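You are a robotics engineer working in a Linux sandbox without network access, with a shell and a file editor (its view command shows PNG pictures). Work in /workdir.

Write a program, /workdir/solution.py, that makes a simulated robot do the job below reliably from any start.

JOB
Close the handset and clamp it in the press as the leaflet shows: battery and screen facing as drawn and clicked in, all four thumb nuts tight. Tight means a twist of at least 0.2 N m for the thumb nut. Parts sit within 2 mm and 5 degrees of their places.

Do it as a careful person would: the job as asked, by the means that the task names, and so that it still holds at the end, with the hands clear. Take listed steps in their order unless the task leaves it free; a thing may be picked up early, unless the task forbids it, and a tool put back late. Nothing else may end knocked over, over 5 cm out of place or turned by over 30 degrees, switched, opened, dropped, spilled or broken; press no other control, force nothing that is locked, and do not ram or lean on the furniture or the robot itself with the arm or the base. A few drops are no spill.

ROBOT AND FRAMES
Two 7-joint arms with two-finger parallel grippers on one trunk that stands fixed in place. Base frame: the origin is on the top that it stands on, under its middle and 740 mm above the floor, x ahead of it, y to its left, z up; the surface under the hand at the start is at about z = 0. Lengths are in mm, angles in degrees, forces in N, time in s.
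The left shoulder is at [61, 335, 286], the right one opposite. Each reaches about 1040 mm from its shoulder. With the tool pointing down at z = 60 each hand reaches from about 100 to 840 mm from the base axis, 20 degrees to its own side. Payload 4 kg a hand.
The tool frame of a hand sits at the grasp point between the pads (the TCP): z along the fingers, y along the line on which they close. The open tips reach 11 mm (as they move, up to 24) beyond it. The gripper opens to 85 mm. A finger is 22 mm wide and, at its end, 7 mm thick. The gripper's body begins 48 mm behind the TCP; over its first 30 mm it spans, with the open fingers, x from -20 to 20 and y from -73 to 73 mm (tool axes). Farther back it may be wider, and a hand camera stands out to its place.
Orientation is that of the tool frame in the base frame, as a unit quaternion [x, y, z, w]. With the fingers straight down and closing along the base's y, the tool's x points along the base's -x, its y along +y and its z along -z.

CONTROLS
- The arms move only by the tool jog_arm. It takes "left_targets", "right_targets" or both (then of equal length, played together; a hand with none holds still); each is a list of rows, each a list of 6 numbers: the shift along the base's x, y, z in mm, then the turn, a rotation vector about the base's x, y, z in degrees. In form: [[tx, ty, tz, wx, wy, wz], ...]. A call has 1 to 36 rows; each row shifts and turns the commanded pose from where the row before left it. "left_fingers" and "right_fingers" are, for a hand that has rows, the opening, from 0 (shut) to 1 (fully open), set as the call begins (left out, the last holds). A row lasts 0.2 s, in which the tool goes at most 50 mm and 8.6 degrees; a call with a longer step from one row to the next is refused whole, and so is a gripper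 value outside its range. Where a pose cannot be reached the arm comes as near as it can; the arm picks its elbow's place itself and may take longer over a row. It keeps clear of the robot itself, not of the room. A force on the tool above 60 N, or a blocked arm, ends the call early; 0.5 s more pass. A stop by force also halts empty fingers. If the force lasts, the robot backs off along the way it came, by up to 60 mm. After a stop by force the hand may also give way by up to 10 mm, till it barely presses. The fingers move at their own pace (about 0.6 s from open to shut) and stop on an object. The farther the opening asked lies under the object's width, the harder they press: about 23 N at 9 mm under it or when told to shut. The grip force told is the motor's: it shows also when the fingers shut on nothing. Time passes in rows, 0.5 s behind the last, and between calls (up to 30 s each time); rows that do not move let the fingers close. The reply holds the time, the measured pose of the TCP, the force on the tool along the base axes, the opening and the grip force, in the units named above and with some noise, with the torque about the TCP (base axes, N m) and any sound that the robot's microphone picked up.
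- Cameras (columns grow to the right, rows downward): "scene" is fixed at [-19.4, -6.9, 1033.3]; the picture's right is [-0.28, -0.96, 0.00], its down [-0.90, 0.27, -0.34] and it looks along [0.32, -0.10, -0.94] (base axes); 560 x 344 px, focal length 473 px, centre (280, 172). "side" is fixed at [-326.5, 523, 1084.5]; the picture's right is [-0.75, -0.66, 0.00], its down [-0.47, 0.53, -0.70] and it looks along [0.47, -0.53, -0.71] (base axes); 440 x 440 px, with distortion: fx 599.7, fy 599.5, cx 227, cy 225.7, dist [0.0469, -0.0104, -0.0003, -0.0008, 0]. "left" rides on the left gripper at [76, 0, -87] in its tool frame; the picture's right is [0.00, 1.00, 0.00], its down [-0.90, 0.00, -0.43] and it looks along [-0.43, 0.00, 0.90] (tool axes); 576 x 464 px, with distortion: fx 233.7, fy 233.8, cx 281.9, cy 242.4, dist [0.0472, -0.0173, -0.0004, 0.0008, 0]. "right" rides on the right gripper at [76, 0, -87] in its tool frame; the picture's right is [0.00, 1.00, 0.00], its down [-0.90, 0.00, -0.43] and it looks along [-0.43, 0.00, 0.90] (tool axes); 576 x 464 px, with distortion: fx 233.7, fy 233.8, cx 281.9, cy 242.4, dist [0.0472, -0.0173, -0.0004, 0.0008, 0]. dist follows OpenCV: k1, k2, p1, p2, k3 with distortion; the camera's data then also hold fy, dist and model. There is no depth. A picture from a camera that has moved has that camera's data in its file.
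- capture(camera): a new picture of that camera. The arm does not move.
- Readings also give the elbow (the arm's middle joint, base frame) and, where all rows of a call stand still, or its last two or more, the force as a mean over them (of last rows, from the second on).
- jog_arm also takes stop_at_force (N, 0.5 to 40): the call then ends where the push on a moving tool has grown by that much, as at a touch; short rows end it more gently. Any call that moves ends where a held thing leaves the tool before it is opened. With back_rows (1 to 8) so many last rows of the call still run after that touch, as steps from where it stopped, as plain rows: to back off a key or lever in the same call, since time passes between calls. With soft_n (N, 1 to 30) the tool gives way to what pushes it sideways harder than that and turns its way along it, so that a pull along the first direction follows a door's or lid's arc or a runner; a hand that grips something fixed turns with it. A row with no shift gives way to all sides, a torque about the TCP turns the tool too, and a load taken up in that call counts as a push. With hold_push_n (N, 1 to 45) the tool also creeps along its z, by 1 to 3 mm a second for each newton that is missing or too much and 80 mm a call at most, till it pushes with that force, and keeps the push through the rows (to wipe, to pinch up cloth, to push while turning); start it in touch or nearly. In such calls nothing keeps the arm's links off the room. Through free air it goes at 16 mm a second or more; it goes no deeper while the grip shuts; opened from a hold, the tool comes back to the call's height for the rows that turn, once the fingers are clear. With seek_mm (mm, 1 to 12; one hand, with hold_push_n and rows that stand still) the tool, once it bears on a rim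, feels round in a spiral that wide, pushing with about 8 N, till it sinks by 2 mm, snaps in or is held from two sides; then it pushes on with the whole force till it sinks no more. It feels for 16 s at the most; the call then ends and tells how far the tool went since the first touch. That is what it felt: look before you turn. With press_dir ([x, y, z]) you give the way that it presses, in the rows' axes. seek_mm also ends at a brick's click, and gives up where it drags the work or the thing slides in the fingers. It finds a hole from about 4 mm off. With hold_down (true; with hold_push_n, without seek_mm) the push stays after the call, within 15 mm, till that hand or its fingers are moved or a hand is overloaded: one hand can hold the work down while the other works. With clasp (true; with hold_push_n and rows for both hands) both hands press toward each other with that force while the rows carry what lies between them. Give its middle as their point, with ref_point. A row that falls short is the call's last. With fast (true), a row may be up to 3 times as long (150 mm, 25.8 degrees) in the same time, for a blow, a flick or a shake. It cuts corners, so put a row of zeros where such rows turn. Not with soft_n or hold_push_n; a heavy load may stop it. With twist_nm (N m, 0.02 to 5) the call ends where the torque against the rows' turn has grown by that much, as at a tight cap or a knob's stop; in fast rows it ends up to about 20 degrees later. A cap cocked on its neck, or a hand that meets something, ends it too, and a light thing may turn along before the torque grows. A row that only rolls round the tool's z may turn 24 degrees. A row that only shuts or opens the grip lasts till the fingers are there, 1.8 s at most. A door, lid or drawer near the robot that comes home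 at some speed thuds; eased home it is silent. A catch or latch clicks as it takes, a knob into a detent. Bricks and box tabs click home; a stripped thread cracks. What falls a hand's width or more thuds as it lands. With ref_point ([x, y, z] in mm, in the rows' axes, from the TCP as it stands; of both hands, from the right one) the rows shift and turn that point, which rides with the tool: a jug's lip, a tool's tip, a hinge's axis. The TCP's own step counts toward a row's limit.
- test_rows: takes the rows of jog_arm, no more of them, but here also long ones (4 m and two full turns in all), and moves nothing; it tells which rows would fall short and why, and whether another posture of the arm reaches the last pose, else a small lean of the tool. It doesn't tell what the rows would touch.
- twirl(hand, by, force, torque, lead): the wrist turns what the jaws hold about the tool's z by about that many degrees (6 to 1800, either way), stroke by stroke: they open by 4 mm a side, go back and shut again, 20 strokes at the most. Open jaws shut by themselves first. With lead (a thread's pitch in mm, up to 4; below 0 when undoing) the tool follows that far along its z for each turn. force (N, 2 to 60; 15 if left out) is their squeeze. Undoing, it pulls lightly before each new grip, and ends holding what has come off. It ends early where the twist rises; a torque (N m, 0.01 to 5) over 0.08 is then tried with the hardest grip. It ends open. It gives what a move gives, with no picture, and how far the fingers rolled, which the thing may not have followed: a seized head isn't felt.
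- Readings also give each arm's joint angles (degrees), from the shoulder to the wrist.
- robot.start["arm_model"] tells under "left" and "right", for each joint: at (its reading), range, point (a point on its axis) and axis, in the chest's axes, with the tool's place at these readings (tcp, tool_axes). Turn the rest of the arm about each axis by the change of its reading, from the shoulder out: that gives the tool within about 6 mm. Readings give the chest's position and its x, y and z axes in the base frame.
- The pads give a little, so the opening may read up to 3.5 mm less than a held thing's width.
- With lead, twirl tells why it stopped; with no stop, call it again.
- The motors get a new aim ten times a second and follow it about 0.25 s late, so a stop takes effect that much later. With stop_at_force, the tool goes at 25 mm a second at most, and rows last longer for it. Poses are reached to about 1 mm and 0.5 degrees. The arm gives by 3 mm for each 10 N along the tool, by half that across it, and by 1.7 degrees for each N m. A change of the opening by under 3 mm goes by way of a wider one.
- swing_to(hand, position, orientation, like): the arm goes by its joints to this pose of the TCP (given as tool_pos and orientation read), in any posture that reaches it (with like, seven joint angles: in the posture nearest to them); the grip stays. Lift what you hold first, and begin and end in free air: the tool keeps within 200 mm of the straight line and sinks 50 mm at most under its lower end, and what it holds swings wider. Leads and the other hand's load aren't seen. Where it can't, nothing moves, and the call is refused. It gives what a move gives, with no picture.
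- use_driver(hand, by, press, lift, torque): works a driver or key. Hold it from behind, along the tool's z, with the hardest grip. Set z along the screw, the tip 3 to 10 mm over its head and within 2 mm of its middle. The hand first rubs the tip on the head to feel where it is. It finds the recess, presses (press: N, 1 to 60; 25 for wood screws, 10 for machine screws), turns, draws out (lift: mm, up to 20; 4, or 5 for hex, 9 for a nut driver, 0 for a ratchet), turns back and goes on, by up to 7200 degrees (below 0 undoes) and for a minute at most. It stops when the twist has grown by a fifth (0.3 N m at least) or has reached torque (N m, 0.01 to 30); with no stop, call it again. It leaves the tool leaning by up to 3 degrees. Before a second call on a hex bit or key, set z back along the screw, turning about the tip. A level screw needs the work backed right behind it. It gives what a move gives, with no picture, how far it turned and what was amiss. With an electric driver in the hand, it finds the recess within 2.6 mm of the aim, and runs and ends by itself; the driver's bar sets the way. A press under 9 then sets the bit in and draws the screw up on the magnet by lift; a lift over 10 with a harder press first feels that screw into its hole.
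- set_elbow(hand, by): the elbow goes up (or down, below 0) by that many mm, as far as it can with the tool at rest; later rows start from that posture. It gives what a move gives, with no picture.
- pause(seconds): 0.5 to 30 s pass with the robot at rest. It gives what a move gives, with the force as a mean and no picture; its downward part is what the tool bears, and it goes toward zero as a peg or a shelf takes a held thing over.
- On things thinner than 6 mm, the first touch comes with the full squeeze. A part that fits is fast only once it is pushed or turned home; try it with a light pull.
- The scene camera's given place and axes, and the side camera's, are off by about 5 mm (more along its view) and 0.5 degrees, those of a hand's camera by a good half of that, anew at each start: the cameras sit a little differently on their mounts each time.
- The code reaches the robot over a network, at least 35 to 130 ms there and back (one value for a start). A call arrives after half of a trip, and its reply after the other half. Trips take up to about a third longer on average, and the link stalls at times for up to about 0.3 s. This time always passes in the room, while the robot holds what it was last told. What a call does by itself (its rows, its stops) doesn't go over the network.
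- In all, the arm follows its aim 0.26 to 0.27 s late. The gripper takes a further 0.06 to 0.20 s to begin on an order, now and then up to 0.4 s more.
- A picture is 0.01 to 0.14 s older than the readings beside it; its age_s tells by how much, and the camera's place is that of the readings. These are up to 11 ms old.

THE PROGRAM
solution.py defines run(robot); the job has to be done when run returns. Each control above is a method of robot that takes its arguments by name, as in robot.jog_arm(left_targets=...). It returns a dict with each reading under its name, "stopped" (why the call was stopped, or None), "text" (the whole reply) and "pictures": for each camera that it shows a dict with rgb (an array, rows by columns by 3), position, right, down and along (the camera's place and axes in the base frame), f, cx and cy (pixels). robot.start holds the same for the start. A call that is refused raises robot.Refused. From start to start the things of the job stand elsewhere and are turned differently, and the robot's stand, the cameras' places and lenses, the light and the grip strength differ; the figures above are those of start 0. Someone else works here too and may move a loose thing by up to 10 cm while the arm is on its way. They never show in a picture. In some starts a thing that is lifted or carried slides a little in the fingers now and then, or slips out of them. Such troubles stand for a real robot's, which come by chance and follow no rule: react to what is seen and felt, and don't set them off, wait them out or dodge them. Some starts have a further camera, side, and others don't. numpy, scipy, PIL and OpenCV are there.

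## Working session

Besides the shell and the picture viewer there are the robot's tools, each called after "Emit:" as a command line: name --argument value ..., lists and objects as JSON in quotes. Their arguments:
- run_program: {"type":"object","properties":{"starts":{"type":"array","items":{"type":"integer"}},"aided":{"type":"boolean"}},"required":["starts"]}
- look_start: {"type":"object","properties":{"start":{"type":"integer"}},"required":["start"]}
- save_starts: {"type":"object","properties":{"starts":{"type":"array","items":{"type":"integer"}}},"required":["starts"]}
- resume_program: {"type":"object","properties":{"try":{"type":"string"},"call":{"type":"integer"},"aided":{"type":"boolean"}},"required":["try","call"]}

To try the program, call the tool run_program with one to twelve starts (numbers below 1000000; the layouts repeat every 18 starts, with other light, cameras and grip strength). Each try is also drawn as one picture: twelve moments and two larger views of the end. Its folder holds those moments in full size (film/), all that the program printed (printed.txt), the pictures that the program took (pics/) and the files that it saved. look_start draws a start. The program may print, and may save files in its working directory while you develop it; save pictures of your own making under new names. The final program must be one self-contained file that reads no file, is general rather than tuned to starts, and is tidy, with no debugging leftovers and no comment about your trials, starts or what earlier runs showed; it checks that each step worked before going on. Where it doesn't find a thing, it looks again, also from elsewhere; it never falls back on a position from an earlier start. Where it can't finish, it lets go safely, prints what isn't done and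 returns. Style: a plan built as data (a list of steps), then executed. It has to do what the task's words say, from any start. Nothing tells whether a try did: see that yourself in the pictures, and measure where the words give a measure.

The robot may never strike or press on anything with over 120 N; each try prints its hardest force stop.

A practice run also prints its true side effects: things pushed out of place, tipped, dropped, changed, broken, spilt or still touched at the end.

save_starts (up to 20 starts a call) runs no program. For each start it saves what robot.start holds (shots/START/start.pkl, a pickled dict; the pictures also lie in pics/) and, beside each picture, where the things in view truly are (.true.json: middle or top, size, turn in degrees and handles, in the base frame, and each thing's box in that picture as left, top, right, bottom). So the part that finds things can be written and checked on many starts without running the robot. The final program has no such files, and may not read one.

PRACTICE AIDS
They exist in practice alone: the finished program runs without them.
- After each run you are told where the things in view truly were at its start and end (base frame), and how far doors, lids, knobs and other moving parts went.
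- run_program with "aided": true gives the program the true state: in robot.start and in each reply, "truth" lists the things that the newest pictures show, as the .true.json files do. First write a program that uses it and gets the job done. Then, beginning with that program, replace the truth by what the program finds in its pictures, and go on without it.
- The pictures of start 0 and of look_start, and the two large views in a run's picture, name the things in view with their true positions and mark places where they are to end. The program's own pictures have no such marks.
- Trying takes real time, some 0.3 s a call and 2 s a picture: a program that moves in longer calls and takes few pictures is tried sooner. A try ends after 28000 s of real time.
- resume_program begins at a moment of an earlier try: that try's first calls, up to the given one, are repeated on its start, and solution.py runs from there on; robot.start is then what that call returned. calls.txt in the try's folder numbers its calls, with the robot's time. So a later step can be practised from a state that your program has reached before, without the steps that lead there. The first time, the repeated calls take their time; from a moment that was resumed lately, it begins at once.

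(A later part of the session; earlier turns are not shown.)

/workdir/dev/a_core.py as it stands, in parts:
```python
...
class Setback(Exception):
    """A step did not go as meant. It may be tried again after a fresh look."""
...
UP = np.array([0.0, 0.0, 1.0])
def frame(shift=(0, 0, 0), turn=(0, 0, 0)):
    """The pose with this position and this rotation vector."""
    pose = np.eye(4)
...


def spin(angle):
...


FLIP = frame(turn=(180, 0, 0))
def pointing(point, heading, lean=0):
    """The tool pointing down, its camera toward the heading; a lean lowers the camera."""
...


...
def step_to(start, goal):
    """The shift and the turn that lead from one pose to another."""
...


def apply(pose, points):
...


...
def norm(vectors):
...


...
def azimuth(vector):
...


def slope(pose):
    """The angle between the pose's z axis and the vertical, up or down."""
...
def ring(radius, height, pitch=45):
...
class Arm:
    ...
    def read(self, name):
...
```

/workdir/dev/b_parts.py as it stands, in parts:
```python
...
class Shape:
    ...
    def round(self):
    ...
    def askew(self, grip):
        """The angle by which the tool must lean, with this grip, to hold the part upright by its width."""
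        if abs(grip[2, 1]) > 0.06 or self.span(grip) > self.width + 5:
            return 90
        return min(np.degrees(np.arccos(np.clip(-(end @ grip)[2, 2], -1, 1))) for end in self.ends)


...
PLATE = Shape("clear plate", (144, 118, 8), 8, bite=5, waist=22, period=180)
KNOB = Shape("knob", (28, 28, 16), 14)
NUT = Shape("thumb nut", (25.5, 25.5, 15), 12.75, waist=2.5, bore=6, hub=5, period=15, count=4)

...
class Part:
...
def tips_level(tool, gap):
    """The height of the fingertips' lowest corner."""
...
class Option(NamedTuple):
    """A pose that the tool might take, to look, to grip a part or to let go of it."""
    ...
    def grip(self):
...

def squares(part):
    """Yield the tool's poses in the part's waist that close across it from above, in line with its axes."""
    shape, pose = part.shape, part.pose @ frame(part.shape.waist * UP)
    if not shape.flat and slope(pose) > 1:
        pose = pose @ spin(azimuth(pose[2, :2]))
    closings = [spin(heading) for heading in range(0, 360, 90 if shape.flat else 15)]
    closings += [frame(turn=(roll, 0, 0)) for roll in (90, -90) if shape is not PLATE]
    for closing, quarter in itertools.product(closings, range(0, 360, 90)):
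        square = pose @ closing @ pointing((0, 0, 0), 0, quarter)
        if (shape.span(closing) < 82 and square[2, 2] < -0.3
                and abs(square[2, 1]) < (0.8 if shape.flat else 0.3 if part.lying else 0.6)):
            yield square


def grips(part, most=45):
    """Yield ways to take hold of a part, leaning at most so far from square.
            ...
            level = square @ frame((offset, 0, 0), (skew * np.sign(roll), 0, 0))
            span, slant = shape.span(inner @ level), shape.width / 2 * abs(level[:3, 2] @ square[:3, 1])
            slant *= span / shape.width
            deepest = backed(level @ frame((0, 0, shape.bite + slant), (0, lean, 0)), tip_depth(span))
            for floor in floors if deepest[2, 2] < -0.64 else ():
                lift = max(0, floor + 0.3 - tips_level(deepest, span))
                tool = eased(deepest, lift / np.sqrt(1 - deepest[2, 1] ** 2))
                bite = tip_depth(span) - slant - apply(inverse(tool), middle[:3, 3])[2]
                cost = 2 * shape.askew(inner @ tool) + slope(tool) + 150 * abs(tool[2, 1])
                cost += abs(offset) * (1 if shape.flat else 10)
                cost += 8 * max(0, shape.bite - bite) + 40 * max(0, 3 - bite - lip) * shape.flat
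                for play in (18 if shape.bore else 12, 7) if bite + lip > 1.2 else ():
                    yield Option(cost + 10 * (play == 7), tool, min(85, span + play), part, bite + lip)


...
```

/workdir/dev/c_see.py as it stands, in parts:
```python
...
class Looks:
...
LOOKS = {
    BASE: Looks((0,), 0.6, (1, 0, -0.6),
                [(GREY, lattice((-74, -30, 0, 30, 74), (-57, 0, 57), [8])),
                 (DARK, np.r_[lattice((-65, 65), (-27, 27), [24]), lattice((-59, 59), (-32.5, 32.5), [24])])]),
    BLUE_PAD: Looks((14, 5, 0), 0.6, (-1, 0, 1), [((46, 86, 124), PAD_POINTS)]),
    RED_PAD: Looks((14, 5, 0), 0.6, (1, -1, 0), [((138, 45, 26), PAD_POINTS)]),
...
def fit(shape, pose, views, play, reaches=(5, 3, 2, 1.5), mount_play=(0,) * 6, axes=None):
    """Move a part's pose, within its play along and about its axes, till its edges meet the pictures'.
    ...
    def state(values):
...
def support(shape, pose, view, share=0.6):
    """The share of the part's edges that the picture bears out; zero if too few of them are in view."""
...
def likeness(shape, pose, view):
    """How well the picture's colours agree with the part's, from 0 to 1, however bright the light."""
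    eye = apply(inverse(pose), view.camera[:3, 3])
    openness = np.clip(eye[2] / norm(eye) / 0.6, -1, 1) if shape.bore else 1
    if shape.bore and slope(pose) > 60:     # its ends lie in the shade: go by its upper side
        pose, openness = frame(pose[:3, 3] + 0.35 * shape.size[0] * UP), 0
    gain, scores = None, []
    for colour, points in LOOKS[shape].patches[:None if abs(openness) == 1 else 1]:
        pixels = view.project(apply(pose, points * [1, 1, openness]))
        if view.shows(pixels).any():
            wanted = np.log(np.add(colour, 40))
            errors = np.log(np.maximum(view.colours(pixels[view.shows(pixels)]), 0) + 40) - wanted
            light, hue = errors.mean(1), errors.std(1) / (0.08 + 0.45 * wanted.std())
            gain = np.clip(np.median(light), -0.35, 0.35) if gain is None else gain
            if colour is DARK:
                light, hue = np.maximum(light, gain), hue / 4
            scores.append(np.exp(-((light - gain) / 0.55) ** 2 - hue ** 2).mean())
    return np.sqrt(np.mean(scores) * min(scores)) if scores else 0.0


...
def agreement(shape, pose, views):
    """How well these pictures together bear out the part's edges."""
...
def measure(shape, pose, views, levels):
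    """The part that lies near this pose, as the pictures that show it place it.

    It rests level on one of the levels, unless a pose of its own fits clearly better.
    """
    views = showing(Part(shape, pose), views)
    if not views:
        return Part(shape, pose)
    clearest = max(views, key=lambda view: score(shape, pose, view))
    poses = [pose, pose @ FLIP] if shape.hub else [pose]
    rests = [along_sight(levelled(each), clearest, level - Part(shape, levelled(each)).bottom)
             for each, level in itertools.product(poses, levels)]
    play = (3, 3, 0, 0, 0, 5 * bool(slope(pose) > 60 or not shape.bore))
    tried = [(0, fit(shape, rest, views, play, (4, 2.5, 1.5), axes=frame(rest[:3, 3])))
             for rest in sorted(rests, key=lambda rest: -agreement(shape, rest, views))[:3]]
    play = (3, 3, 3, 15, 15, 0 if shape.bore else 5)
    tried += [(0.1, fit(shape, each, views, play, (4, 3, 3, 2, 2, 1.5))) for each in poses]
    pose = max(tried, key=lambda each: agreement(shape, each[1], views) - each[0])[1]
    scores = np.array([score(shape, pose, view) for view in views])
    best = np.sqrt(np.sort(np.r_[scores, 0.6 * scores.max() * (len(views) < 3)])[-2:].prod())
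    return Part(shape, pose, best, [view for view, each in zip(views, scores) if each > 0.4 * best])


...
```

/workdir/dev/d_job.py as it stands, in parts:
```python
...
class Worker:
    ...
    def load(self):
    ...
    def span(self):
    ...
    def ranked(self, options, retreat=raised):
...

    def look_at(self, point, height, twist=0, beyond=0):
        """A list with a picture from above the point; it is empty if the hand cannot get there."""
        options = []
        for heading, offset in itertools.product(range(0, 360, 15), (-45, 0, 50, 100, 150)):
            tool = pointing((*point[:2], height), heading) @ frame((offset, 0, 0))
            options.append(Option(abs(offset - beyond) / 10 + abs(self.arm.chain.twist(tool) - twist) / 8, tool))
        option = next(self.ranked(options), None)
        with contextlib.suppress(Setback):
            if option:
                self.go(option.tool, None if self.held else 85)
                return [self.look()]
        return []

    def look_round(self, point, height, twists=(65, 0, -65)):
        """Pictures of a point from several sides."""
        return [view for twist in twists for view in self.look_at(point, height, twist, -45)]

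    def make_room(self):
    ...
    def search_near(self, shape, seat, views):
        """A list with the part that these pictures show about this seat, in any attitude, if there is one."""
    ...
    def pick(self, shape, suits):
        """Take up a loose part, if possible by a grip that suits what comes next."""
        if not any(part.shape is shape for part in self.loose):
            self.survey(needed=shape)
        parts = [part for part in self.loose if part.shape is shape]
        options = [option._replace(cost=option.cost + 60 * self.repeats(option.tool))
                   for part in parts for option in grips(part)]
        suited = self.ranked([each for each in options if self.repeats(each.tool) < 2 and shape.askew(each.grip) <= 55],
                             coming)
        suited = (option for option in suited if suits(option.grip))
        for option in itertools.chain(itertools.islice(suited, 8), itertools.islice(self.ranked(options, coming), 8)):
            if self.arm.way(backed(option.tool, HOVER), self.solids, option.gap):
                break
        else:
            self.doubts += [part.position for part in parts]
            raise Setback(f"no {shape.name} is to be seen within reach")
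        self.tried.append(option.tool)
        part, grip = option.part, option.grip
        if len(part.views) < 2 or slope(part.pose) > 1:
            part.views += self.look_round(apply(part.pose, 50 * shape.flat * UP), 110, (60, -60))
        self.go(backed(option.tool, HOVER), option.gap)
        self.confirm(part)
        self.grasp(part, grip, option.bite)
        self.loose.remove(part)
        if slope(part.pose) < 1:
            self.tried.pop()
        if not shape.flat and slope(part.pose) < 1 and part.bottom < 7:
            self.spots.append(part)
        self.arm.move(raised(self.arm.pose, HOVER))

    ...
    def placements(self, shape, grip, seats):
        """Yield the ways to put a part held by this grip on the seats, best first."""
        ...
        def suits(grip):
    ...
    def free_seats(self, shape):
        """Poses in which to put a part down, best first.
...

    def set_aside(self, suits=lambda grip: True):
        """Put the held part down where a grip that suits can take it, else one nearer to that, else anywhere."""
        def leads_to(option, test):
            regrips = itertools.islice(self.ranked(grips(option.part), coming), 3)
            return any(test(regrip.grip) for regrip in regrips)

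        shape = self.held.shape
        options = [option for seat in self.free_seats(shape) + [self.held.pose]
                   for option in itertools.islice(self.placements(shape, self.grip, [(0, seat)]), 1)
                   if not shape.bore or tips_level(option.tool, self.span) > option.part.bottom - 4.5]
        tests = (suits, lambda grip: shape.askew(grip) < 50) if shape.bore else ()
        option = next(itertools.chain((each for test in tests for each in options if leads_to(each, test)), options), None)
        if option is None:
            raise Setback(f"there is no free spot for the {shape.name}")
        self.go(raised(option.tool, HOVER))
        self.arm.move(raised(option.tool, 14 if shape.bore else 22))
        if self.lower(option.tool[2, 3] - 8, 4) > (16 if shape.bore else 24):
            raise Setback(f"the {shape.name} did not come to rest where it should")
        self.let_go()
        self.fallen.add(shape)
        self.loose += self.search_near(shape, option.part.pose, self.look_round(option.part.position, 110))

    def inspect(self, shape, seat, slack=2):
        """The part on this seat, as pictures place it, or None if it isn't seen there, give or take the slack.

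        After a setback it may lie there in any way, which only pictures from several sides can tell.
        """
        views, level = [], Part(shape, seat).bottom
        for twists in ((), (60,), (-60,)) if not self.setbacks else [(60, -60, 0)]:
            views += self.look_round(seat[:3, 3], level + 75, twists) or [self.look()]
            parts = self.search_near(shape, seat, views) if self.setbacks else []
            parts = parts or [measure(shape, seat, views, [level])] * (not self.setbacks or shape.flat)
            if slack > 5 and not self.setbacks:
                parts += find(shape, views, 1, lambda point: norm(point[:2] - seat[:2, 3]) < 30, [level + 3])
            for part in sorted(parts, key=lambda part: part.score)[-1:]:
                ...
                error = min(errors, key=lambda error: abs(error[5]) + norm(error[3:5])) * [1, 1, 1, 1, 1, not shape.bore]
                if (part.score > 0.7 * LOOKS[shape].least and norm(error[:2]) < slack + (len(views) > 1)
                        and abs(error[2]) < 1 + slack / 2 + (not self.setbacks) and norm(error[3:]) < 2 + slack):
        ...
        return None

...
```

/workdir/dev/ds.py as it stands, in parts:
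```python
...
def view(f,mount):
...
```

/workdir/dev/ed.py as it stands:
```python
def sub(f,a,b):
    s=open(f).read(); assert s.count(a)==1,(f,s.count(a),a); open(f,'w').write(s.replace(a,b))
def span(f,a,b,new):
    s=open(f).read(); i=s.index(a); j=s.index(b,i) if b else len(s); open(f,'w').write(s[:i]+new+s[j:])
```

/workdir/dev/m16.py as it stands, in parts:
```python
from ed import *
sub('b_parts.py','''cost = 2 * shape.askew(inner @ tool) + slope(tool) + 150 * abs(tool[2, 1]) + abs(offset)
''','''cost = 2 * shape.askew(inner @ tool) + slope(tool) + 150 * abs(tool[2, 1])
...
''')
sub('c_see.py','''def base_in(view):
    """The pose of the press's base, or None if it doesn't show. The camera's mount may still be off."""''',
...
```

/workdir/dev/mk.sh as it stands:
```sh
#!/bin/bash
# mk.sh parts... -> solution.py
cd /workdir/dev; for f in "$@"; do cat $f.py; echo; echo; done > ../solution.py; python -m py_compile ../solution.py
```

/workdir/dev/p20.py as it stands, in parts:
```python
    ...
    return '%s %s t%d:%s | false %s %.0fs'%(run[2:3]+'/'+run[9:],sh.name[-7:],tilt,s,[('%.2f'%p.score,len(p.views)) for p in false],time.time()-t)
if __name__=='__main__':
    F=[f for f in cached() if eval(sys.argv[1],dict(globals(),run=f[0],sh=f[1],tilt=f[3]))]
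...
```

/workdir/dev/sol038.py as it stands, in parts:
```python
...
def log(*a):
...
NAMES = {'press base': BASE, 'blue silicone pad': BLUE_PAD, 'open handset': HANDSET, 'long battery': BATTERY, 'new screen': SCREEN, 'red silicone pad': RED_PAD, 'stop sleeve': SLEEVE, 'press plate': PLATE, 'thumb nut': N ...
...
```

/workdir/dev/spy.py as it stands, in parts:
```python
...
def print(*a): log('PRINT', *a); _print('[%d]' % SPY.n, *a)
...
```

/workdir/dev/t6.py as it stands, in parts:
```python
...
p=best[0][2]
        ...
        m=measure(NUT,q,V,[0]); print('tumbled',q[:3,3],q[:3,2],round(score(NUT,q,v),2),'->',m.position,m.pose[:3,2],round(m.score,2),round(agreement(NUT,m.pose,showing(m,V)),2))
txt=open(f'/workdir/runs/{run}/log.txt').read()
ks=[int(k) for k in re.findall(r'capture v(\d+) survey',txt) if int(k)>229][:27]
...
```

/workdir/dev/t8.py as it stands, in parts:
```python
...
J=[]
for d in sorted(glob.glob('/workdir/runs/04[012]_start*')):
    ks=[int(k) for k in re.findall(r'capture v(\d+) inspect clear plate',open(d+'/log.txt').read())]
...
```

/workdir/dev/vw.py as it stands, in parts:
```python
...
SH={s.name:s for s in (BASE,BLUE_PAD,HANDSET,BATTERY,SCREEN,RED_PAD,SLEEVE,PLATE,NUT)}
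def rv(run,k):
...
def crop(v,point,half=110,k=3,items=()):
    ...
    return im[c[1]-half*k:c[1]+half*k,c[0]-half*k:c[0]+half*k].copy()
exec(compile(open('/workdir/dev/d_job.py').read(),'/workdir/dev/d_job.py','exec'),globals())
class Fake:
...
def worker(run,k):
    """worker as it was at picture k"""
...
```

View /workdir/dev/a.png

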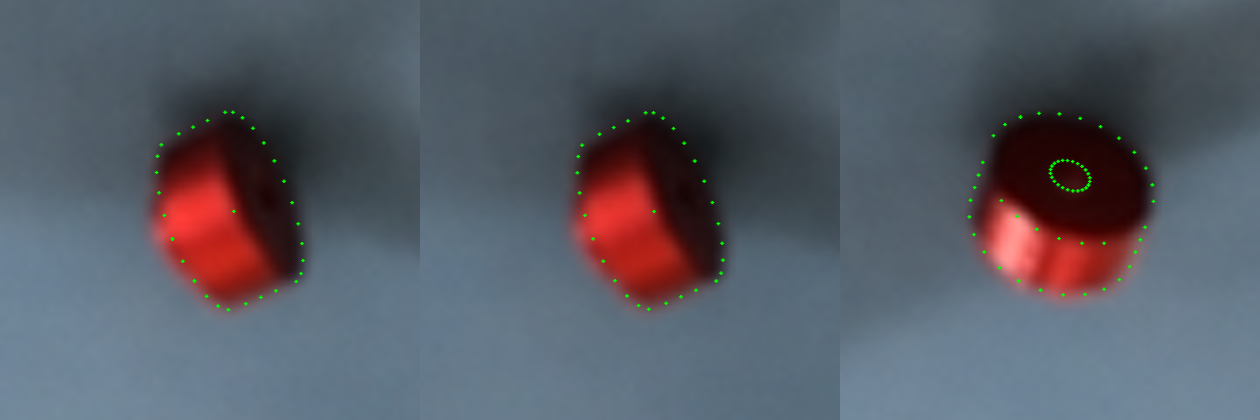

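```bash
cd /workdir/dev; cp a_core.py a_core.v42; cp b_parts.py b_parts.v42; cp c_see.py c_see.v42; cp d_job.py d_job.v42
cat > m19.py <<'E'
from ed import *
sub('b_parts.py','''        if abs(grip[2, 1]) > 0.06 or self.span(grip) > self.width + 5:
            return 90
        return min(np.degrees(np.arccos(np.clip(-(end @ grip)[2, 2], -1, 1))) for end in self.ends)
''','''        lean = min(np.degrees(np.arccos(np.clip(-(end @ grip)[2, 2], -1, 1))) for end in self.ends)
        return max(lean, 90) if abs(grip[2, 1]) > 0.06 or self.span(grip) > self.width + 5 else lean
''')
sub('b_parts.py','''                cost = 2 * shape.askew(inner @ tool) + slope(tool) + 150 * abs(tool[2, 1])
                cost += abs(offset) * (1 if shape.flat else 10)
''','''                askew = shape.askew(inner @ tool)
                cost = 2 * askew + slope(tool) + 150 * abs(tool[2, 1])
                cost += abs(offset) if shape.flat else 10 * abs(offset) + 300 * regrips(askew)
''')
sub('b_parts.py','''def squares(part):''','''def regrips(askew):
    """How often a round part held so far askew must be put down and turned before it can be held upright."""
    return int(askew > 55) + int(askew > 140)


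def squares(part):''')
sub('c_see.py','''    if shape.bore and slope(pose) > 60:     # its ends lie in the shade: go by its upper side
        pose, openness = frame(pose[:3, 3] + 0.35 * shape.size[0] * UP), 0
    gain, scores = None, []
    for colour, points in LOOKS[shape].patches[:None if abs(openness) == 1 else 1]:
''','''    patches, gain, scores = LOOKS[shape].patches[:None if abs(openness) == 1 else 1], None, []
    if shape.bore and slope(pose) > 60:     # its ends lie in the shade: go by its upper side
        side = np.concatenate([ring(shape.corner, shape.waist + height, 25)[[-1, 0, 1]] for height in (-2.5, 0, 2.5)])
        pose, openness, patches = pose @ spin(azimuth(pose[2, :2])), 1, [(patches[0][0], side)]
    for colour, points in patches:
'''.replace('height, 25)','height, 20)'))
sub('c_see.py','''    poses = [pose, pose @ FLIP] if shape.hub else [pose]
''','''    poses = [pose, pose @ frame(2 * shape.waist * UP) @ FLIP] if shape.hub else [pose]
''')
sub('d_job.py','''    def look_at(self, point, height, twist=0, beyond=0):
        """A list with a picture from above the point; it is empty if the hand cannot get there."""
        options = []
        for heading, offset in itertools.product(range(0, 360, 15), (-45, 0, 50, 100, 150)):
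            tool = pointing((*point[:2], height), heading) @ frame((offset, 0, 0))
            options.append(Option(abs(offset - beyond) / 10 + abs(self.arm.chain.twist(tool) - twist) / 8, tool))
''','''    def look_at(self, point, height, twist=0, beyond=0, unlike=()):
        """A list with a picture from above the point, unlike the given ones; it is empty if the hand gets none."""
        options = []
        for heading, offset in itertools.product(range(0, 360, 15), (-45, 0, 50, 100, 150)):
            tool = pointing((*point[:2], height), heading) @ frame((offset, 0, 0))
            cost = abs(offset - beyond) / 10 + abs(self.arm.chain.twist(tool) - twist) / 8
            if all(norm(step_to(tool, view.tool)) > 40 for view in unlike):
                options.append(Option(cost, tool))
''')
sub('d_job.py','''        return [view for twist in twists for view in self.look_at(point, height, twist, -45)]
''','''        views = []
        for twist in twists:
            views += self.look_at(point, height, twist, -45, views)
        return views
''')
span('d_job.py','    def set_aside(','        if option is None:\n            raise Setback(f"there is no free spot','''    def set_aside(self, suits=lambda grip: True):
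        """Put the held part down where a grip that suits can take it, or else as nearly so as can be."""
        def work_left(option):
            choices = [each.grip for each in itertools.islice(self.ranked(grips(option.part), coming), 3)]
            return min((0 if suits(grip) else 1 + regrips(shape.askew(grip) + 5) for grip in choices), default=4)

        shape = self.held.shape
        options = [option for seat in self.free_seats(shape) + [self.held.pose]
                   for option in itertools.islice(self.placements(shape, self.grip, [(0, seat)]), 1)
                   if not shape.bore or tips_level(option.tool, self.span) > option.part.bottom - 4.5]
        option = min(options, key=work_left if shape.bore else options.index, default=None)
'''.replace('key=work_left if shape.bore else options.index, default=None','key=lambda option: shape.bore and work_left(option), default=None'))
sub('d_job.py','''        views, level = [], Part(shape, seat).bottom
        for twists in''','''        views, level = [], Part(shape, seat).bottom
        least = LOOKS[shape].least * (0.9 if self.setbacks and shape is PLATE else 0.7)
        for twists in''')
sub('d_job.py','''[measure(shape, seat, views, [level])] * (not self.setbacks or shape.flat)''','''[measure(shape, seat, views, [level])] * (not self.setbacks or not shape.bore)''')
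sub('d_job.py','''part.score > 0.7 * LOOKS[shape].least and''','''part.score > least and''')
E
PYTHONPATH=. python m19.py; python t6.py
cat > p24.py <<'E'
"""round parts after a fall or after being set aside: finder test"""
from vw import *
import re
from multiprocessing import Pool
def cases():
    out=[]
    for d in sorted(glob.glob('/workdir/runs/04[012]_start*')):
        run=d.split('/')[-1]; txt=open(d+'/log.txt').read()
        for name in ('thumb nut','sleeve'):
            ks=[int(k) for k in re.findall(r'capture v(\d+) set_aside[^\n]*'+name,txt)]
            while len(ks)>=3:
                if ks[2]==ks[0]+2: out.append((run,name,ks[:3])); ks=ks[3:]
                else: ks=ks[1:]
    return out
def one(a):
    run,name,ks=a; sh=SH[name]; V=[rv(run,k) for k in ks]; w=worker(run,ks[0]); t0=time.time()
    at=np.mean([v.tool[:3,3] for v in V],0)
    T=[t for v in V for t in v.truth if NAMES.get(t['name']) is sh and t['centre'][2]<24]
    if not T: return f'{run} {ks[0]} no truth'
    t=min(T,key=lambda t:norm(np.subtract(t['centre'],at)[:2])); c=np.array(t['centre'])
    w.loose=[]; F=w.search_near(sh,frame(np.r_[c[:2],c[2]]) @ (frame(turn=(0,90,0)) if 60<t.get('tilt',0)<120 else np.eye(4)),V)
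    return '%s %d %s %s t%d: '%(run,ks[0],name[-6:],c,t.get('tilt',0))+(''.join('err %s tilt %.0f sc %.2f'%((p.position-c).round(1),np.degrees(np.arccos(np.clip(p.pose[2,2],-1,1))),p.score) for p in F) or 'MISSED')+' %.0fs'%(time.time()-t0)
if __name__=='__main__':
    C=cases(); print(len(C)); seen=set()
    for x in Pool(2).imap(one,C[::int(sys.argv[1])]): print(x,flush=True)
E
timeout 500 python p24.py 2
```

```text
0.6457728084168294 0 [ 106.17 -201.43   12.5 ] [1.   0.01 0.  ] [(np.float64(0.73), np.float64(0.86)), (np.float64(0.7), np.float64(0.86)), (np.float64(0.48), np.float64(0.78))]
0.454971210222321 130 [ 107.42 -201.14   12.5 ] [-0.68  0.74  0.  ] [(np.float64(0.47), np.float64(0.71)), (np.float64(0.45), np.float64(0.7)), (np.float64(0.45), np.float64(0.5))]
tumbled [ 115.68 -191.44   22.  ] [-1.   -0.05  0.07] 0.57 -> [ 111.31 -201.29   12.68] [-1.   -0.01  0.  ] 0.59 0.62
tumbled [ 115.58 -191.14   22.  ] [-0.99 -0.09  0.06] 0.52 -> [ 111.18 -201.03   12.67] [-1.   -0.04  0.  ] 0.58 0.59
[(364, np.float64(0.58), np.float64(0.88)), (329, np.float64(0.6), np.float64(0.9)), (389, np.float64(0.3), np.float64(0.82)), (496, np.float64(0.33), np.float64(0.66)), (498, np.float64(0.44), np.float64(0.43)), (465, np.float64(0.38), np.float64(0.75)), (314, np.float64(0.51), np.float64(0.65)), (258, np.float64(0.33), np.float64(0.92)), (391, np.float64(0.58), np.float64(0.78)), (382, np.float64(0.38), np.float64(0.65)), (287, np.float64(0.45), np.float64(0.72)), (404, np.float64(0.5), np.float64(0.78)), (381, np.float64(0.58), np.float64(0.82))] 0.4693750430507923
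105
041_start54 51 mb nut [ 448. -415.    8.] t4: err [ 0.2 -0.8  0. ] tilt 0 sc 0.63 1s
041_start54 63 mb nut [ 448. -414.    8.] t4: err [-0.4 -0.   0. ] tilt 0 sc 0.70 1s
041_start56 128 mb nut [ 465. -103.    8.] t0: err [ 0.5  0.2 -0. ] tilt 0 sc 0.67 1s
041_start58 66 mb nut [217. -88.   8.] t0: err [-0.7  0.4  0. ] tilt 0 sc 0.78 1s
041_start58 78 mb nut [220. -85.   8.] t0: err [-0.9  0.3  0. ] tilt 0 sc 0.80 0s
041_start59 49 mb nut [407. -85.   8.] t0: err [-0.5  0.1  0. ] tilt 0 sc 0.66 1s
041_start59 61 mb nut [408. -84.   8.] t0: err [-0.5  0.3 -0. ] tilt 0 sc 0.66 1s
041_start60 84 mb nut [ 327. -387.   13.] t0: err [-0.7 -0.2  0. ] tilt 0 sc 0.55 1s
041_start61 52 mb nut [ 393. -684.   13.] t0: err [-0.6 -0.9  0. ] tilt 0 sc 0.56 1s
042_start63 156 mb nut [ 432. -139.   13.] t0: err [ 0.1 -0.1  0. ] tilt 0 sc 0.65 1s
042_start63 185 mb nut [ 433. -138.   13.] t180: err [0.1 0.3 0. ] tilt 180 sc 0.66 1s
042_start63 193 mb nut [ 431. -138.   13.] t180: err [0.9 0.3 0. ] tilt 180 sc 0.65 1s
042_start63 219 mb nut [ 433. -138.   13.] t180: err [0.4 0.3 0. ] tilt 180 sc 0.65 1s
042_start63 227 mb nut [ 433. -137.   13.] t180: err [0.3 0.3 0. ] tilt 180 sc 0.70 1s
042_start63 235 mb nut [ 433. -137.   13.] t180: err [ 0.7 -0.4  0. ] tilt 180 sc 0.67 1s
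042_start63 261 mb nut [ 432. -138.   13.] t180: err [0.8 0.3 0. ] tilt 180 sc 0.66 1s
042_start63 269 mb nut [ 432. -139.   13.] t180: err [0.4 0.3 0. ] tilt 180 sc 0.64 1s
042_start63 295 mb nut [ 432. -137.   13.] t180: err [0.7 0.4 0. ] tilt 180 sc 0.68 1s
042_start63 303 mb nut [ 432. -138.   13.] t180: err [ 0.7 -0.   0. ] tilt 180 sc 0.65 1s
042_start63 311 mb nut [ 433. -137.   13.] t180: err [ 0.3 -0.3  0. ] tilt 180 sc 0.68 1s
042_start63 337 mb nut [ 432. -138.   13.] t180: err [0.4 0.3 0. ] tilt 180 sc 0.67 1s
042_start63 345 mb nut [ 433. -139.   13.] t180: err [0.6 0.2 0. ] tilt 180 sc 0.66 1s
042_start64 275 mb nut [ 423. -237.   13.] t0: err [0.1 0.  0. ] tilt 180 sc 0.68 1s
042_start65 134 mb nut [ 389. -226.   13.] t0: err [-0.3 -0.3  0. ] tilt 0 sc 0.64 1s
042_start65 227 mb nut [ 391. -225.   13.] t180: err [-0.3  0.2  0. ] tilt 180 sc 0.66 1s
042_start65 235 mb nut [ 389. -227.   13.] t180: err [-0.3  0.1  0. ] tilt 180 sc 0.68 1s
042_start65 243 mb nut [ 390. -226.   13.] t180: err [-0.7  0.2  0. ] tilt 180 sc 0.69 1s
042_start65 266 mb nut [ 391. -226.   13.] t180: err [-0.2  0.4  0. ] tilt 180 sc 0.70 1s
042_start65 274 mb nut [ 390. -225.   13.] t180: err [-0.1 -0.2  0. ] tilt 180 sc 0.71 1s
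042_start65 297 mb nut [ 390. -226.   13.] t180: err [-0.2 -0.6  0. ] tilt 180 sc 0.69 1s
042_start65 321 mb nut [ 389. -227.   13.] t180: err [-0.5 -0.   0. ] tilt 180 sc 0.64 1s
042_start65 329 mb nut [ 390. -225.   13.] t180: err [-0.4 -0.2  0. ] tilt 180 sc 0.69 1s
042_start65 337 mb nut [ 391. -226.   13.] t180: err [ 0.  -0.3  0. ] tilt 180 sc 0.68 1s
042_start65 360 mb nut [ 389. -225.   13.] t180: err [-0.2 -0.5  0. ] tilt 180 sc 0.65 1s
042_start65 368 mb nut [ 389. -226.   13.] t180: err [-0.   0.2  0. ] tilt 180 sc 0.66 1s
042_start66 116 sleeve [ 309. -194.   11.] t90: err [-1.   0.1 -0.1] tilt 90 sc 0.70 1s
042_start68 140 mb nut [ 216. -150.    8.] t180: err [-0.   0.4  0. ] tilt 180 sc 0.53 1s
042_start68 155 mb nut [ 217. -109.    8.] t180: err [1.  0.4 0. ] tilt 180 sc 0.67 1s
042_start68 163 mb nut [ 219. -109.    8.] t180: err [-0.   0.3  0. ] tilt 180 sc 0.65 1s
042_start68 203 mb nut [ 219. -109.    8.] t180: err [ 0.3 -0.1 -0. ] tilt 180 sc 0.65 1s
042_start68 211 mb nut [ 219. -108.    8.] t180: err [0.2 0.2 0. ] tilt 180 sc 0.65 1s
042_start68 219 mb nut [ 218. -109.    8.] t180: err [0.2 0.1 0. ] tilt 180 sc 0.67 1s
042_start68 259 mb nut [ 218. -108.    8.] t180: err [0.7 0.3 0. ] tilt 180 sc 0.66 1s
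042_start68 267 mb nut [ 218. -108.    8.] t180: err [0.9 0.4 0. ] tilt 180 sc 0.65 1s
042_start68 307 mb nut [ 219. -107.    8.] t180: err [ 0.8 -0.2  0. ] tilt 180 sc 0.66 1s
042_start68 315 no truth
042_start68 323 mb nut [ 220. -108.    8.] t180: err [ 0.3 -0.1 -0. ] tilt 180 sc 0.65 1s
042_start68 366 mb nut [ 218. -109.    8.] t180: err [ 0.2 -0.2  0. ] tilt 180 sc 0.66 1s
042_start68 374 mb nut [ 219. -109.    8.] t180: err [0.6 0.2 0. ] tilt 180 sc 0.66 1s
042_start69 116 mb nut [ 455. -202.    8.] t0: err [-0.6  0.3  0. ] tilt 0 sc 0.76 1s
042_start70 165 mb nut [ 451. -359.    8.] t0: err [-0.4  0.5  0. ] tilt 0 sc 0.79 1s
042_start70 212 mb nut [ 418. -649.   13.] t0: err [-0.4  0.5  0. ] tilt 0 sc 0.61 0s
042_start70 265 mb nut [ 418. -647.   13.] t0: err [-0.8  0.2  0. ] tilt 0 sc 0.61 1s
```

```bash
cd /workdir/dev; cat > t9.py <<'E'
from vw import *
run='042_start64'; V=[rv(run,k) for k in (275,276,277)]; w=worker(run,275); w.loose=[]; c=np.array([423,-237,12.5])
print([[ (t['centre'],t.get('tilt')) for t in v.truth if 'nut' in t['name']] for v in V])
F=w.search_near(NUT,frame(c),V); rows=[]
for p in (frame(c),frame(c)@FLIP):
    p=fit(NUT,p,V,(3,3,0,0,0,0),(3,2,1.5),axes=frame(c)); print(p[:3,3],agreement(NUT,p,V),[(round(support(NUT,p,v),2),round(likeness(NUT,p,v),2)) for v in V])
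    rows.append(np.hstack([crop(v,c,30,6,[(NUT,p)]) for v in V]))
cv2.imwrite('a.png',np.vstack(rows))
E
python t9.py; grep -n "capture v27[0-9]\|capture v28[0-3]\|^@\|PRINT\|LANDED" /workdir/runs/042_start64/log.txt | awk -F: '$1>0' | grep -A14 -B8 "v275" | cut -c1-170
```

```text
[[([423.0, -237.0, 13.0], 0), ([292.0, -8.0, 56.0], 0), ([396.0, -7.0, 51.0], 0), ([293.0, -104.0, 56.0], 0)], [([423.0, -237.0, 13.0], 0), ([292.0, -8.0, 56.0], 0), ([396.0, -7.0, 51.0], 0), ([293.0, -104.0, 56.0], 0)], [([423.0, -237.0, 13.0], 0), ([292.0, -8.0, 56.0], 0), ([396.0, -7.0, 51.0], 0), ([293.0, -104.0, 56.0], 0)]]
[ 423.13 -237.04   12.5 ] 0.8010247824221675 [(np.float64(0.81), np.float64(0.98)), (np.float64(0.8), np.float64(0.98)), (np.float64(0.79), np.float64(0.98))]
[ 423.04 -236.97   12.5 ] 0.8138612208889368 [(np.float64(0.82), np.float64(0.98)), (np.float64(0.83), np.float64(0.98)), (np.float64(0.78), np.float64(0.98))]
1289:@ survey 
1290:@    thumb nut [ 324.  -127.8   17.3] slope 77 score 0.35 n15 cpu 61.0
1293:  #1067 capture v272 pick thumb nut
1296:  #1070 capture v273 pick thumb nut
1299:  #1073 capture v274 confirm thumb nut
1300:@ confirm thumb nut at [ 323.5 -128.6   17.1] slope 76.3 err [0.5 0.4 0.1] yaw 0.0 ttilt 76 cpu 0.6
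1306:@ pick  cpu 63.8
1311:@ lower short 7.7 cpu 0.0
1316:  #1087 capture v275 set_aside thumb nut
1320:  #1091 capture v276 set_aside thumb nut
1324:  #1095 capture v277 set_aside thumb nut
1325:@ set_aside  cpu 5.4
1328:  #1098 capture v278 confirm thumb nut
1332:PRINT screw on nut 4: the thumb nut is not where it was seen
1336:@ recover  cpu 0.0
1338:  #1103 capture v279 check_press 
1341:  #1106 capture v280 check_press 
1344:  #1109 capture v281 check_press 
1347:  #1112 capture v282 check_press 
1348:@ check_press at [345.4 -54.5   8. ] slope 0.0 err [0.4 0.5 0. ] yaw 0.4 ttilt 0 cpu 0.3
1351:  #1115 capture v283 inspect thumb nut
1358:@   measure score 0.02 err [ -1.5  -0.8   0.  180.    1.3   0. ]
1359:@ inspect thumb nut NOT SEEN cpu 0.4
```

View /workdir/dev/a.png

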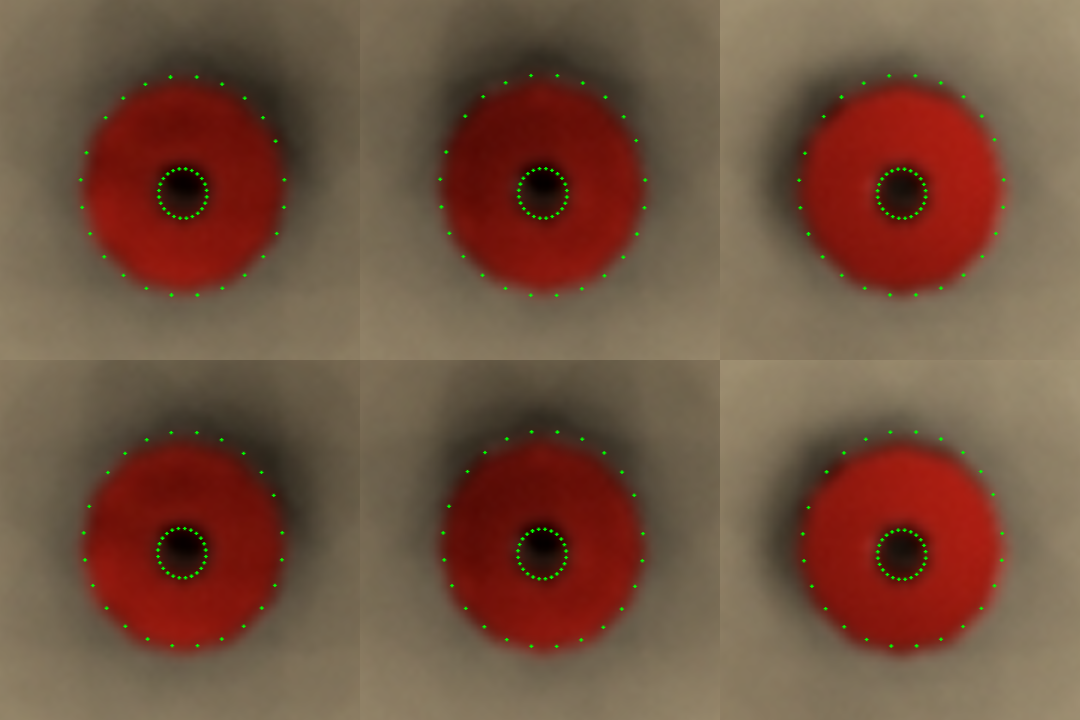

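```bash
cd /workdir/dev; cat > m20.py <<'E'
from ed import *
sub('d_job.py','''    def look_round(self, point, height, twists=(65, 0, -65)):
        """Pictures of a point from several sides."""
''','''    def look_round(self, point, height, twists=(65, 0, -65), aslant=False):
        """Pictures of a point from several sides. Which way up a nut is shows only from aslant."""
''')
sub('d_job.py','twist, -45, views)','twist, 50 if aslant else -45, views)')
sub('d_job.py','''        if len(part.views) < 2 or slope(part.pose) > 1:
            part.views += self.look_round(apply(part.pose, 50 * shape.flat * UP), 110, (60, -60))
''','''        if len(part.views) < 2 or slope(part.pose) > 1:
            part.views += self.look_round(apply(part.pose, 50 * shape.flat * UP), 110, (60, -60), shape is NUT)
''')
sub('d_job.py','''        self.loose += self.search_near(shape, option.part.pose, self.look_round(option.part.position, 110))
''','''        views = self.look_round(option.part.position, 110, aslant=shape is NUT)
        self.loose += self.search_near(shape, option.part.pose, views)
''')
E
PYTHONPATH=. python m20.py; grep "===" ../runs/042_start63/log.txt | tail -4;  grep "===" ../runs/042_start65/log.txt | tail -3; grep "===" ../runs/042_start68/log.txt | tail -3; grep "===" ../runs/042_start62/log.txt | tail -3; python -c "
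import pickle
for r,s in (('63','806'),('65','977'),('68','694')):
    S=pickle.load(open(f'/workdir/runs/042_start{r}/state{s}.pkl','rb')); print(r,S['step'],[(n,p[:3,3].round(),round(p[2,2],2)) for n,p in S['loose']],S['fallen'])
"; python mkres.py 042_start63 state806
```

```text
=== screw on nut 1  (call 442, t 658)
=== screw on nut 2  (call 545, t 976)
=== screw on nut 3  (call 695, t 1216)
=== screw on nut 4  (call 806, t 1413)
=== screw on nut 2  (call 495, t 864)
=== screw on nut 3  (call 627, t 1067)
=== screw on nut 4  (call 977, t 1665)
=== screw on nut 1  (call 454, t 681)
=== screw on nut 2  (call 555, t 997)
=== screw on nut 3  (call 694, t 1231)
=== screw on nut 2  (call 630, t 1078)
=== screw on nut 3  (call 730, t 1214)
=== screw on nut 4  (call 869, t 1448)
63 14 [('thumb nut', array([461., -50.,  15.]), np.float64(-0.71))] ['clear plate', 'sleeve', 'thumb nut']
65 14 [('thumb nut', array([444., -71.,   8.]), np.float64(-1.0))] ['clear plate', 'thumb nut']
68 13 [('thumb nut', array([ 216., -149.,    8.]), np.float64(-1.0)), ('thumb nut', array([295., -26.,  12.]), np.float64(-0.96))] ['clear plate', 'thumb nut']
```

Emit:
resume_program --try "042_start63" --call 806 --aided true

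```text
start 63: the program ran to its end; ended at 3108 s after 603 calls; force stops 0; side effects: none; picture: runs/043_start63/film.png
truly, at the start (base frame, mm): press base middle [295.0, -55.0, 25.0], turned -90.0 degrees; blue silicone pad middle [206.0, 69.0, 16.0], turned -89.0 degrees; red silicone pad middle [351.0, 162.0, 17.0], turned -89.0 degrees; open handset middle [353.0, 72.0, 17.0], turned -89.0 degrees; press plate middle [373.0, -240.0, 22.0], turned -90.0 degrees; stop sleeve middle [437.0, -15.0, 10.0], turned -161.0 degrees; stop sleeve middle [432.0, -138.0, 15.0], turned 107.0 degrees; stop sleeve middle [269.0, -227.0, 15.0], turned 69.0 degrees; stop sleeve middle [21.0, -255.0, 10.0], turned -77.0 degrees; long battery middle [275.0, 235.0, 16.0], turned -89.0 degrees; new screen middle [204.0, 159.0, 16.0], turned -89.0 degrees; thumb nut middle [419.0, -73.0, 8.0], turned -12.0 degrees; thumb nut middle [176.0, -91.0, 8.0], turned -89.0 degrees; thumb nut middle [94.0, -149.0, 8.0], turned 176.0 degrees; thumb nut middle [128.0, -52.0, 8.0], turned 150.0 degrees; leaflet middle [564.0, -55.0, 133.0], turned -90.0 degrees
truly, at the end (base frame, mm): press base middle [295.0, -56.0, 25.0], turned -90.0 degrees; blue silicone pad middle [296.0, -56.0, 18.0], turned -90.0 degrees; red silicone pad middle [296.0, -56.0, 32.0], turned -90.0 degrees; open handset middle [296.0, -56.0, 23.0], turned -90.0 degrees; press plate middle [295.0, -55.0, 52.0], turned -90.0 degrees; stop sleeve middle [243.0, -104.0, 26.0], turned -127.0 degrees; stop sleeve middle [347.0, -8.0, 26.0], turned 158.0 degrees; stop sleeve middle [243.0, -8.0, 26.0], turned 112.0 degrees; stop sleeve middle [347.0, -104.0, 26.0], turned 88.0 degrees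; long battery middle [292.0, -64.0, 24.0], turned -91.0 degrees; new screen middle [296.0, -56.0, 28.0], turned -90.0 degrees; thumb nut middle [347.0, -104.0, 51.0], turned 64.0 degrees; thumb nut middle [347.0, -8.0, 51.0], turned -97.0 degrees; thumb nut middle [243.0, -8.0, 51.0], turned 155.0 degrees; thumb nut middle [243.0, -104.0, 51.0], turned -108.0 degrees; grey cloth tray middle [300.0, -590.0, 15.0], turned -90.0 degrees
[66] screw on nut 4: the thumb nut is not where it was seen
[185] screw on nut 4: the thumb nut is not where it was seen
[304] screw on nut 4: the thumb nut is not where it was seen
```

```bash
cd /workdir/runs/043_start63; grep "===\|^@\|PRINT\|SETBACK" log.txt | grep -v "measure score\|@ recover\|@ pick\|check_press" | cut -c1-170 | head -90
```

```text
=== screw on nut 4  (call 0, t 1413)
@ confirm thumb nut at [461.2 -49.7  14.1] slope 42.0 err [0.2 0.3 0.1] yaw 0.0 ttilt 132 cpu 0.1
@ lower short 6.5 cpu 0.0
@ set_aside  cpu 15.6
@ confirm thumb nut at [437.3 -14.9   8.7] slope 0.0 err [0.3 1.1 0.7] yaw 0.0 ttilt 180 cpu 0.2
@ lower short 8.4 cpu 0.0
@ set_aside  cpu 36.5
SETBACK in confirm the thumb nut is not where it was seen
SETBACK in pick the thumb nut is not where it was seen
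SETBACK in bring the thumb nut is not where it was seen
PRINT screw on nut 4: the thumb nut is not where it was seen
@ inspect thumb nut NOT SEEN cpu 0.5
@ survey 
@    thumb nut [  96.  -148.1   12.7] slope 90 score 0.30 n15 cpu 76.6
SETBACK in confirm the thumb nut is not where it was seen
SETBACK in pick the thumb nut is not where it was seen
SETBACK in bring the thumb nut is not where it was seen
PRINT screw on nut 4: the thumb nut is not where it was seen
@ inspect thumb nut NOT SEEN cpu 0.4
@ survey 
@    thumb nut [  96.1 -148.    12.7] slope 90 score 0.22 n14 cpu 80.3
SETBACK in confirm the thumb nut is not where it was seen
SETBACK in pick the thumb nut is not where it was seen
SETBACK in bring the thumb nut is not where it was seen
PRINT screw on nut 4: the thumb nut is not where it was seen
@ inspect thumb nut NOT SEEN cpu 0.4
@ survey 
@    thumb nut [ 101.  -148.1   12.7] slope 90 score 0.15 n14 cpu 84.0
@ confirm thumb nut at [  98.5 -148.4   12.7] slope 90.0 err [ 2.5 -0.4  0.7] yaw 0.0 ttilt 90 cpu 0.5
@ lower short 4.6 cpu 0.0
@ set_aside  cpu 25.2
@ confirm thumb nut at [ 434.  -137.6   13.6] slope 0.0 err [0.  0.4 0.6] yaw 0.0 ttilt 180 cpu 0.1
@ lower short 9.8 cpu 0.0
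@ set_aside  cpu 20.0
@ confirm thumb nut at [ 374.4 -236.4   18.2] slope 90.0 err [1.4 0.6 1.2] yaw 0.0 ttilt 90 cpu 0.2
@ lower short 10.3 cpu 0.0
@ set_aside  cpu 39.3
@ confirm thumb nut at [ 433.4 -137.1   12.7] slope 0.0 err [ 0.4 -0.1  0.2] yaw 0.0 ttilt 0 cpu 0.2
@ gauge thumb nut change [-2.6  0.  -0.2  0.  -0.1  0. ] at [ 345.8 -104.1   98.8] slope 0.6 err [-2.2 -1.1 -2.7] yaw 0.0 ttilt 2 cpu 0.0
@ bring  cpu 173.1
@ lower short -0.2 cpu 0.0
=== tighten nut 1  (call 537, t 2651)
=== tighten nut 2  (call 551, t 2677)
=== tighten nut 3  (call 576, t 2884)
=== tighten nut 4  (call 592, t 3079)
```

```bash
cd /workdir/dev; grep -n "capture v[0-9]* \(confirm\|set_aside\|pick\)" ../runs/043_start63/log.txt | cut -c1-60 | awk '{print $4,$5}' | tr '\n' ';'; cat > t10.py <<'E'
from vw import *
import re
run='043_start63'; txt=open(f'/workdir/runs/{run}/log.txt').read()
ks=[int(k) for k in re.findall(r'capture v(\d+) confirm',txt)]; k=ks[2]
K=[k-5,k-4,k-3,k-2,k-1,k]; V=[rv(run,j) for j in K]; c=np.array([96,-148,12.7])
print([(n,p[:3,3].round(1),p[:3,2].round(2)) for n,p in V[-1].state['loose']])
best=[]
for yaw in range(0,360,15):
    p=frame(c)@spin(yaw)@frame(turn=(0,90,0)); p=fit(NUT,p,V,(3,3,0,0,0,5),(4,3,2,1.5),axes=frame(c)); best.append((agreement(NUT,p,V),yaw,p))
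best.sort(key=lambda x:-x[0]); rows=[]
for a,yaw,p in best[:1]+[b for b in best if b[2][:3,2]@best[0][2][:3,2]<-0.8][:1]:
    print(round(a,2),yaw,p[:3,3].round(1),p[:3,2].round(2),[(round(float(support(NUT,p,v)),2),round(float(likeness(NUT,p,v)),2)) for v in V])
    rows.append(np.hstack([cv2.resize(crop(v,c,36,6,[(NUT,p)]),(240,240),interpolation=cv2.INTER_AREA) for v in V]))
rows.append(np.hstack([cv2.resize(np.uint8(255*(crop(v,c,36,6)/255.)**0.5),(240,240),interpolation=cv2.INTER_AREA) for v in V]))
cv2.imwrite('a.png',np.vstack(rows))
E
python t10.py
```

```text
v001 pick;v002 pick;v003 confirm;v004 set_aside;v005 set_aside;v006 set_aside;v007 confirm;v008 set_aside;v009 set_aside;v010 set_aside;v011 pick;v012 pick;v013 confirm;v049 pick;v050 pick;v051 confirm;v087 pick;v088 pick;v089 confirm;v125 pick;v126 pick;v127 confirm;v128 set_aside;v129 set_aside;v130 set_aside;v131 confirm;v132 set_aside;v133 set_aside;v134 set_aside;v135 pick;v136 pick;v137 confirm;v138 set_aside;v139 set_aside;v140 set_aside;v141 pick;v142 pick;v143 confirm;[('thumb nut', array([  95.9, -148.1,   13.2]), array([ 1.  , -0.02, -0.  ]))]
0.62 15 [  95.9 -148.4   12.7] [1.   0.02 0.  ] [(0.73, 0.98), (0.51, 0.9), (0.56, 0.88), (0.7, 0.97), (0.54, 0.84), (0.68, 0.22)]
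0.55 180 [ 100.8 -148.3   12.7] [-1.    0.03  0.  ] [(0.52, 0.98), (0.57, 0.89), (0.58, 0.87), (0.54, 0.97), (0.53, 0.84), (0.57, 0.22)]
```

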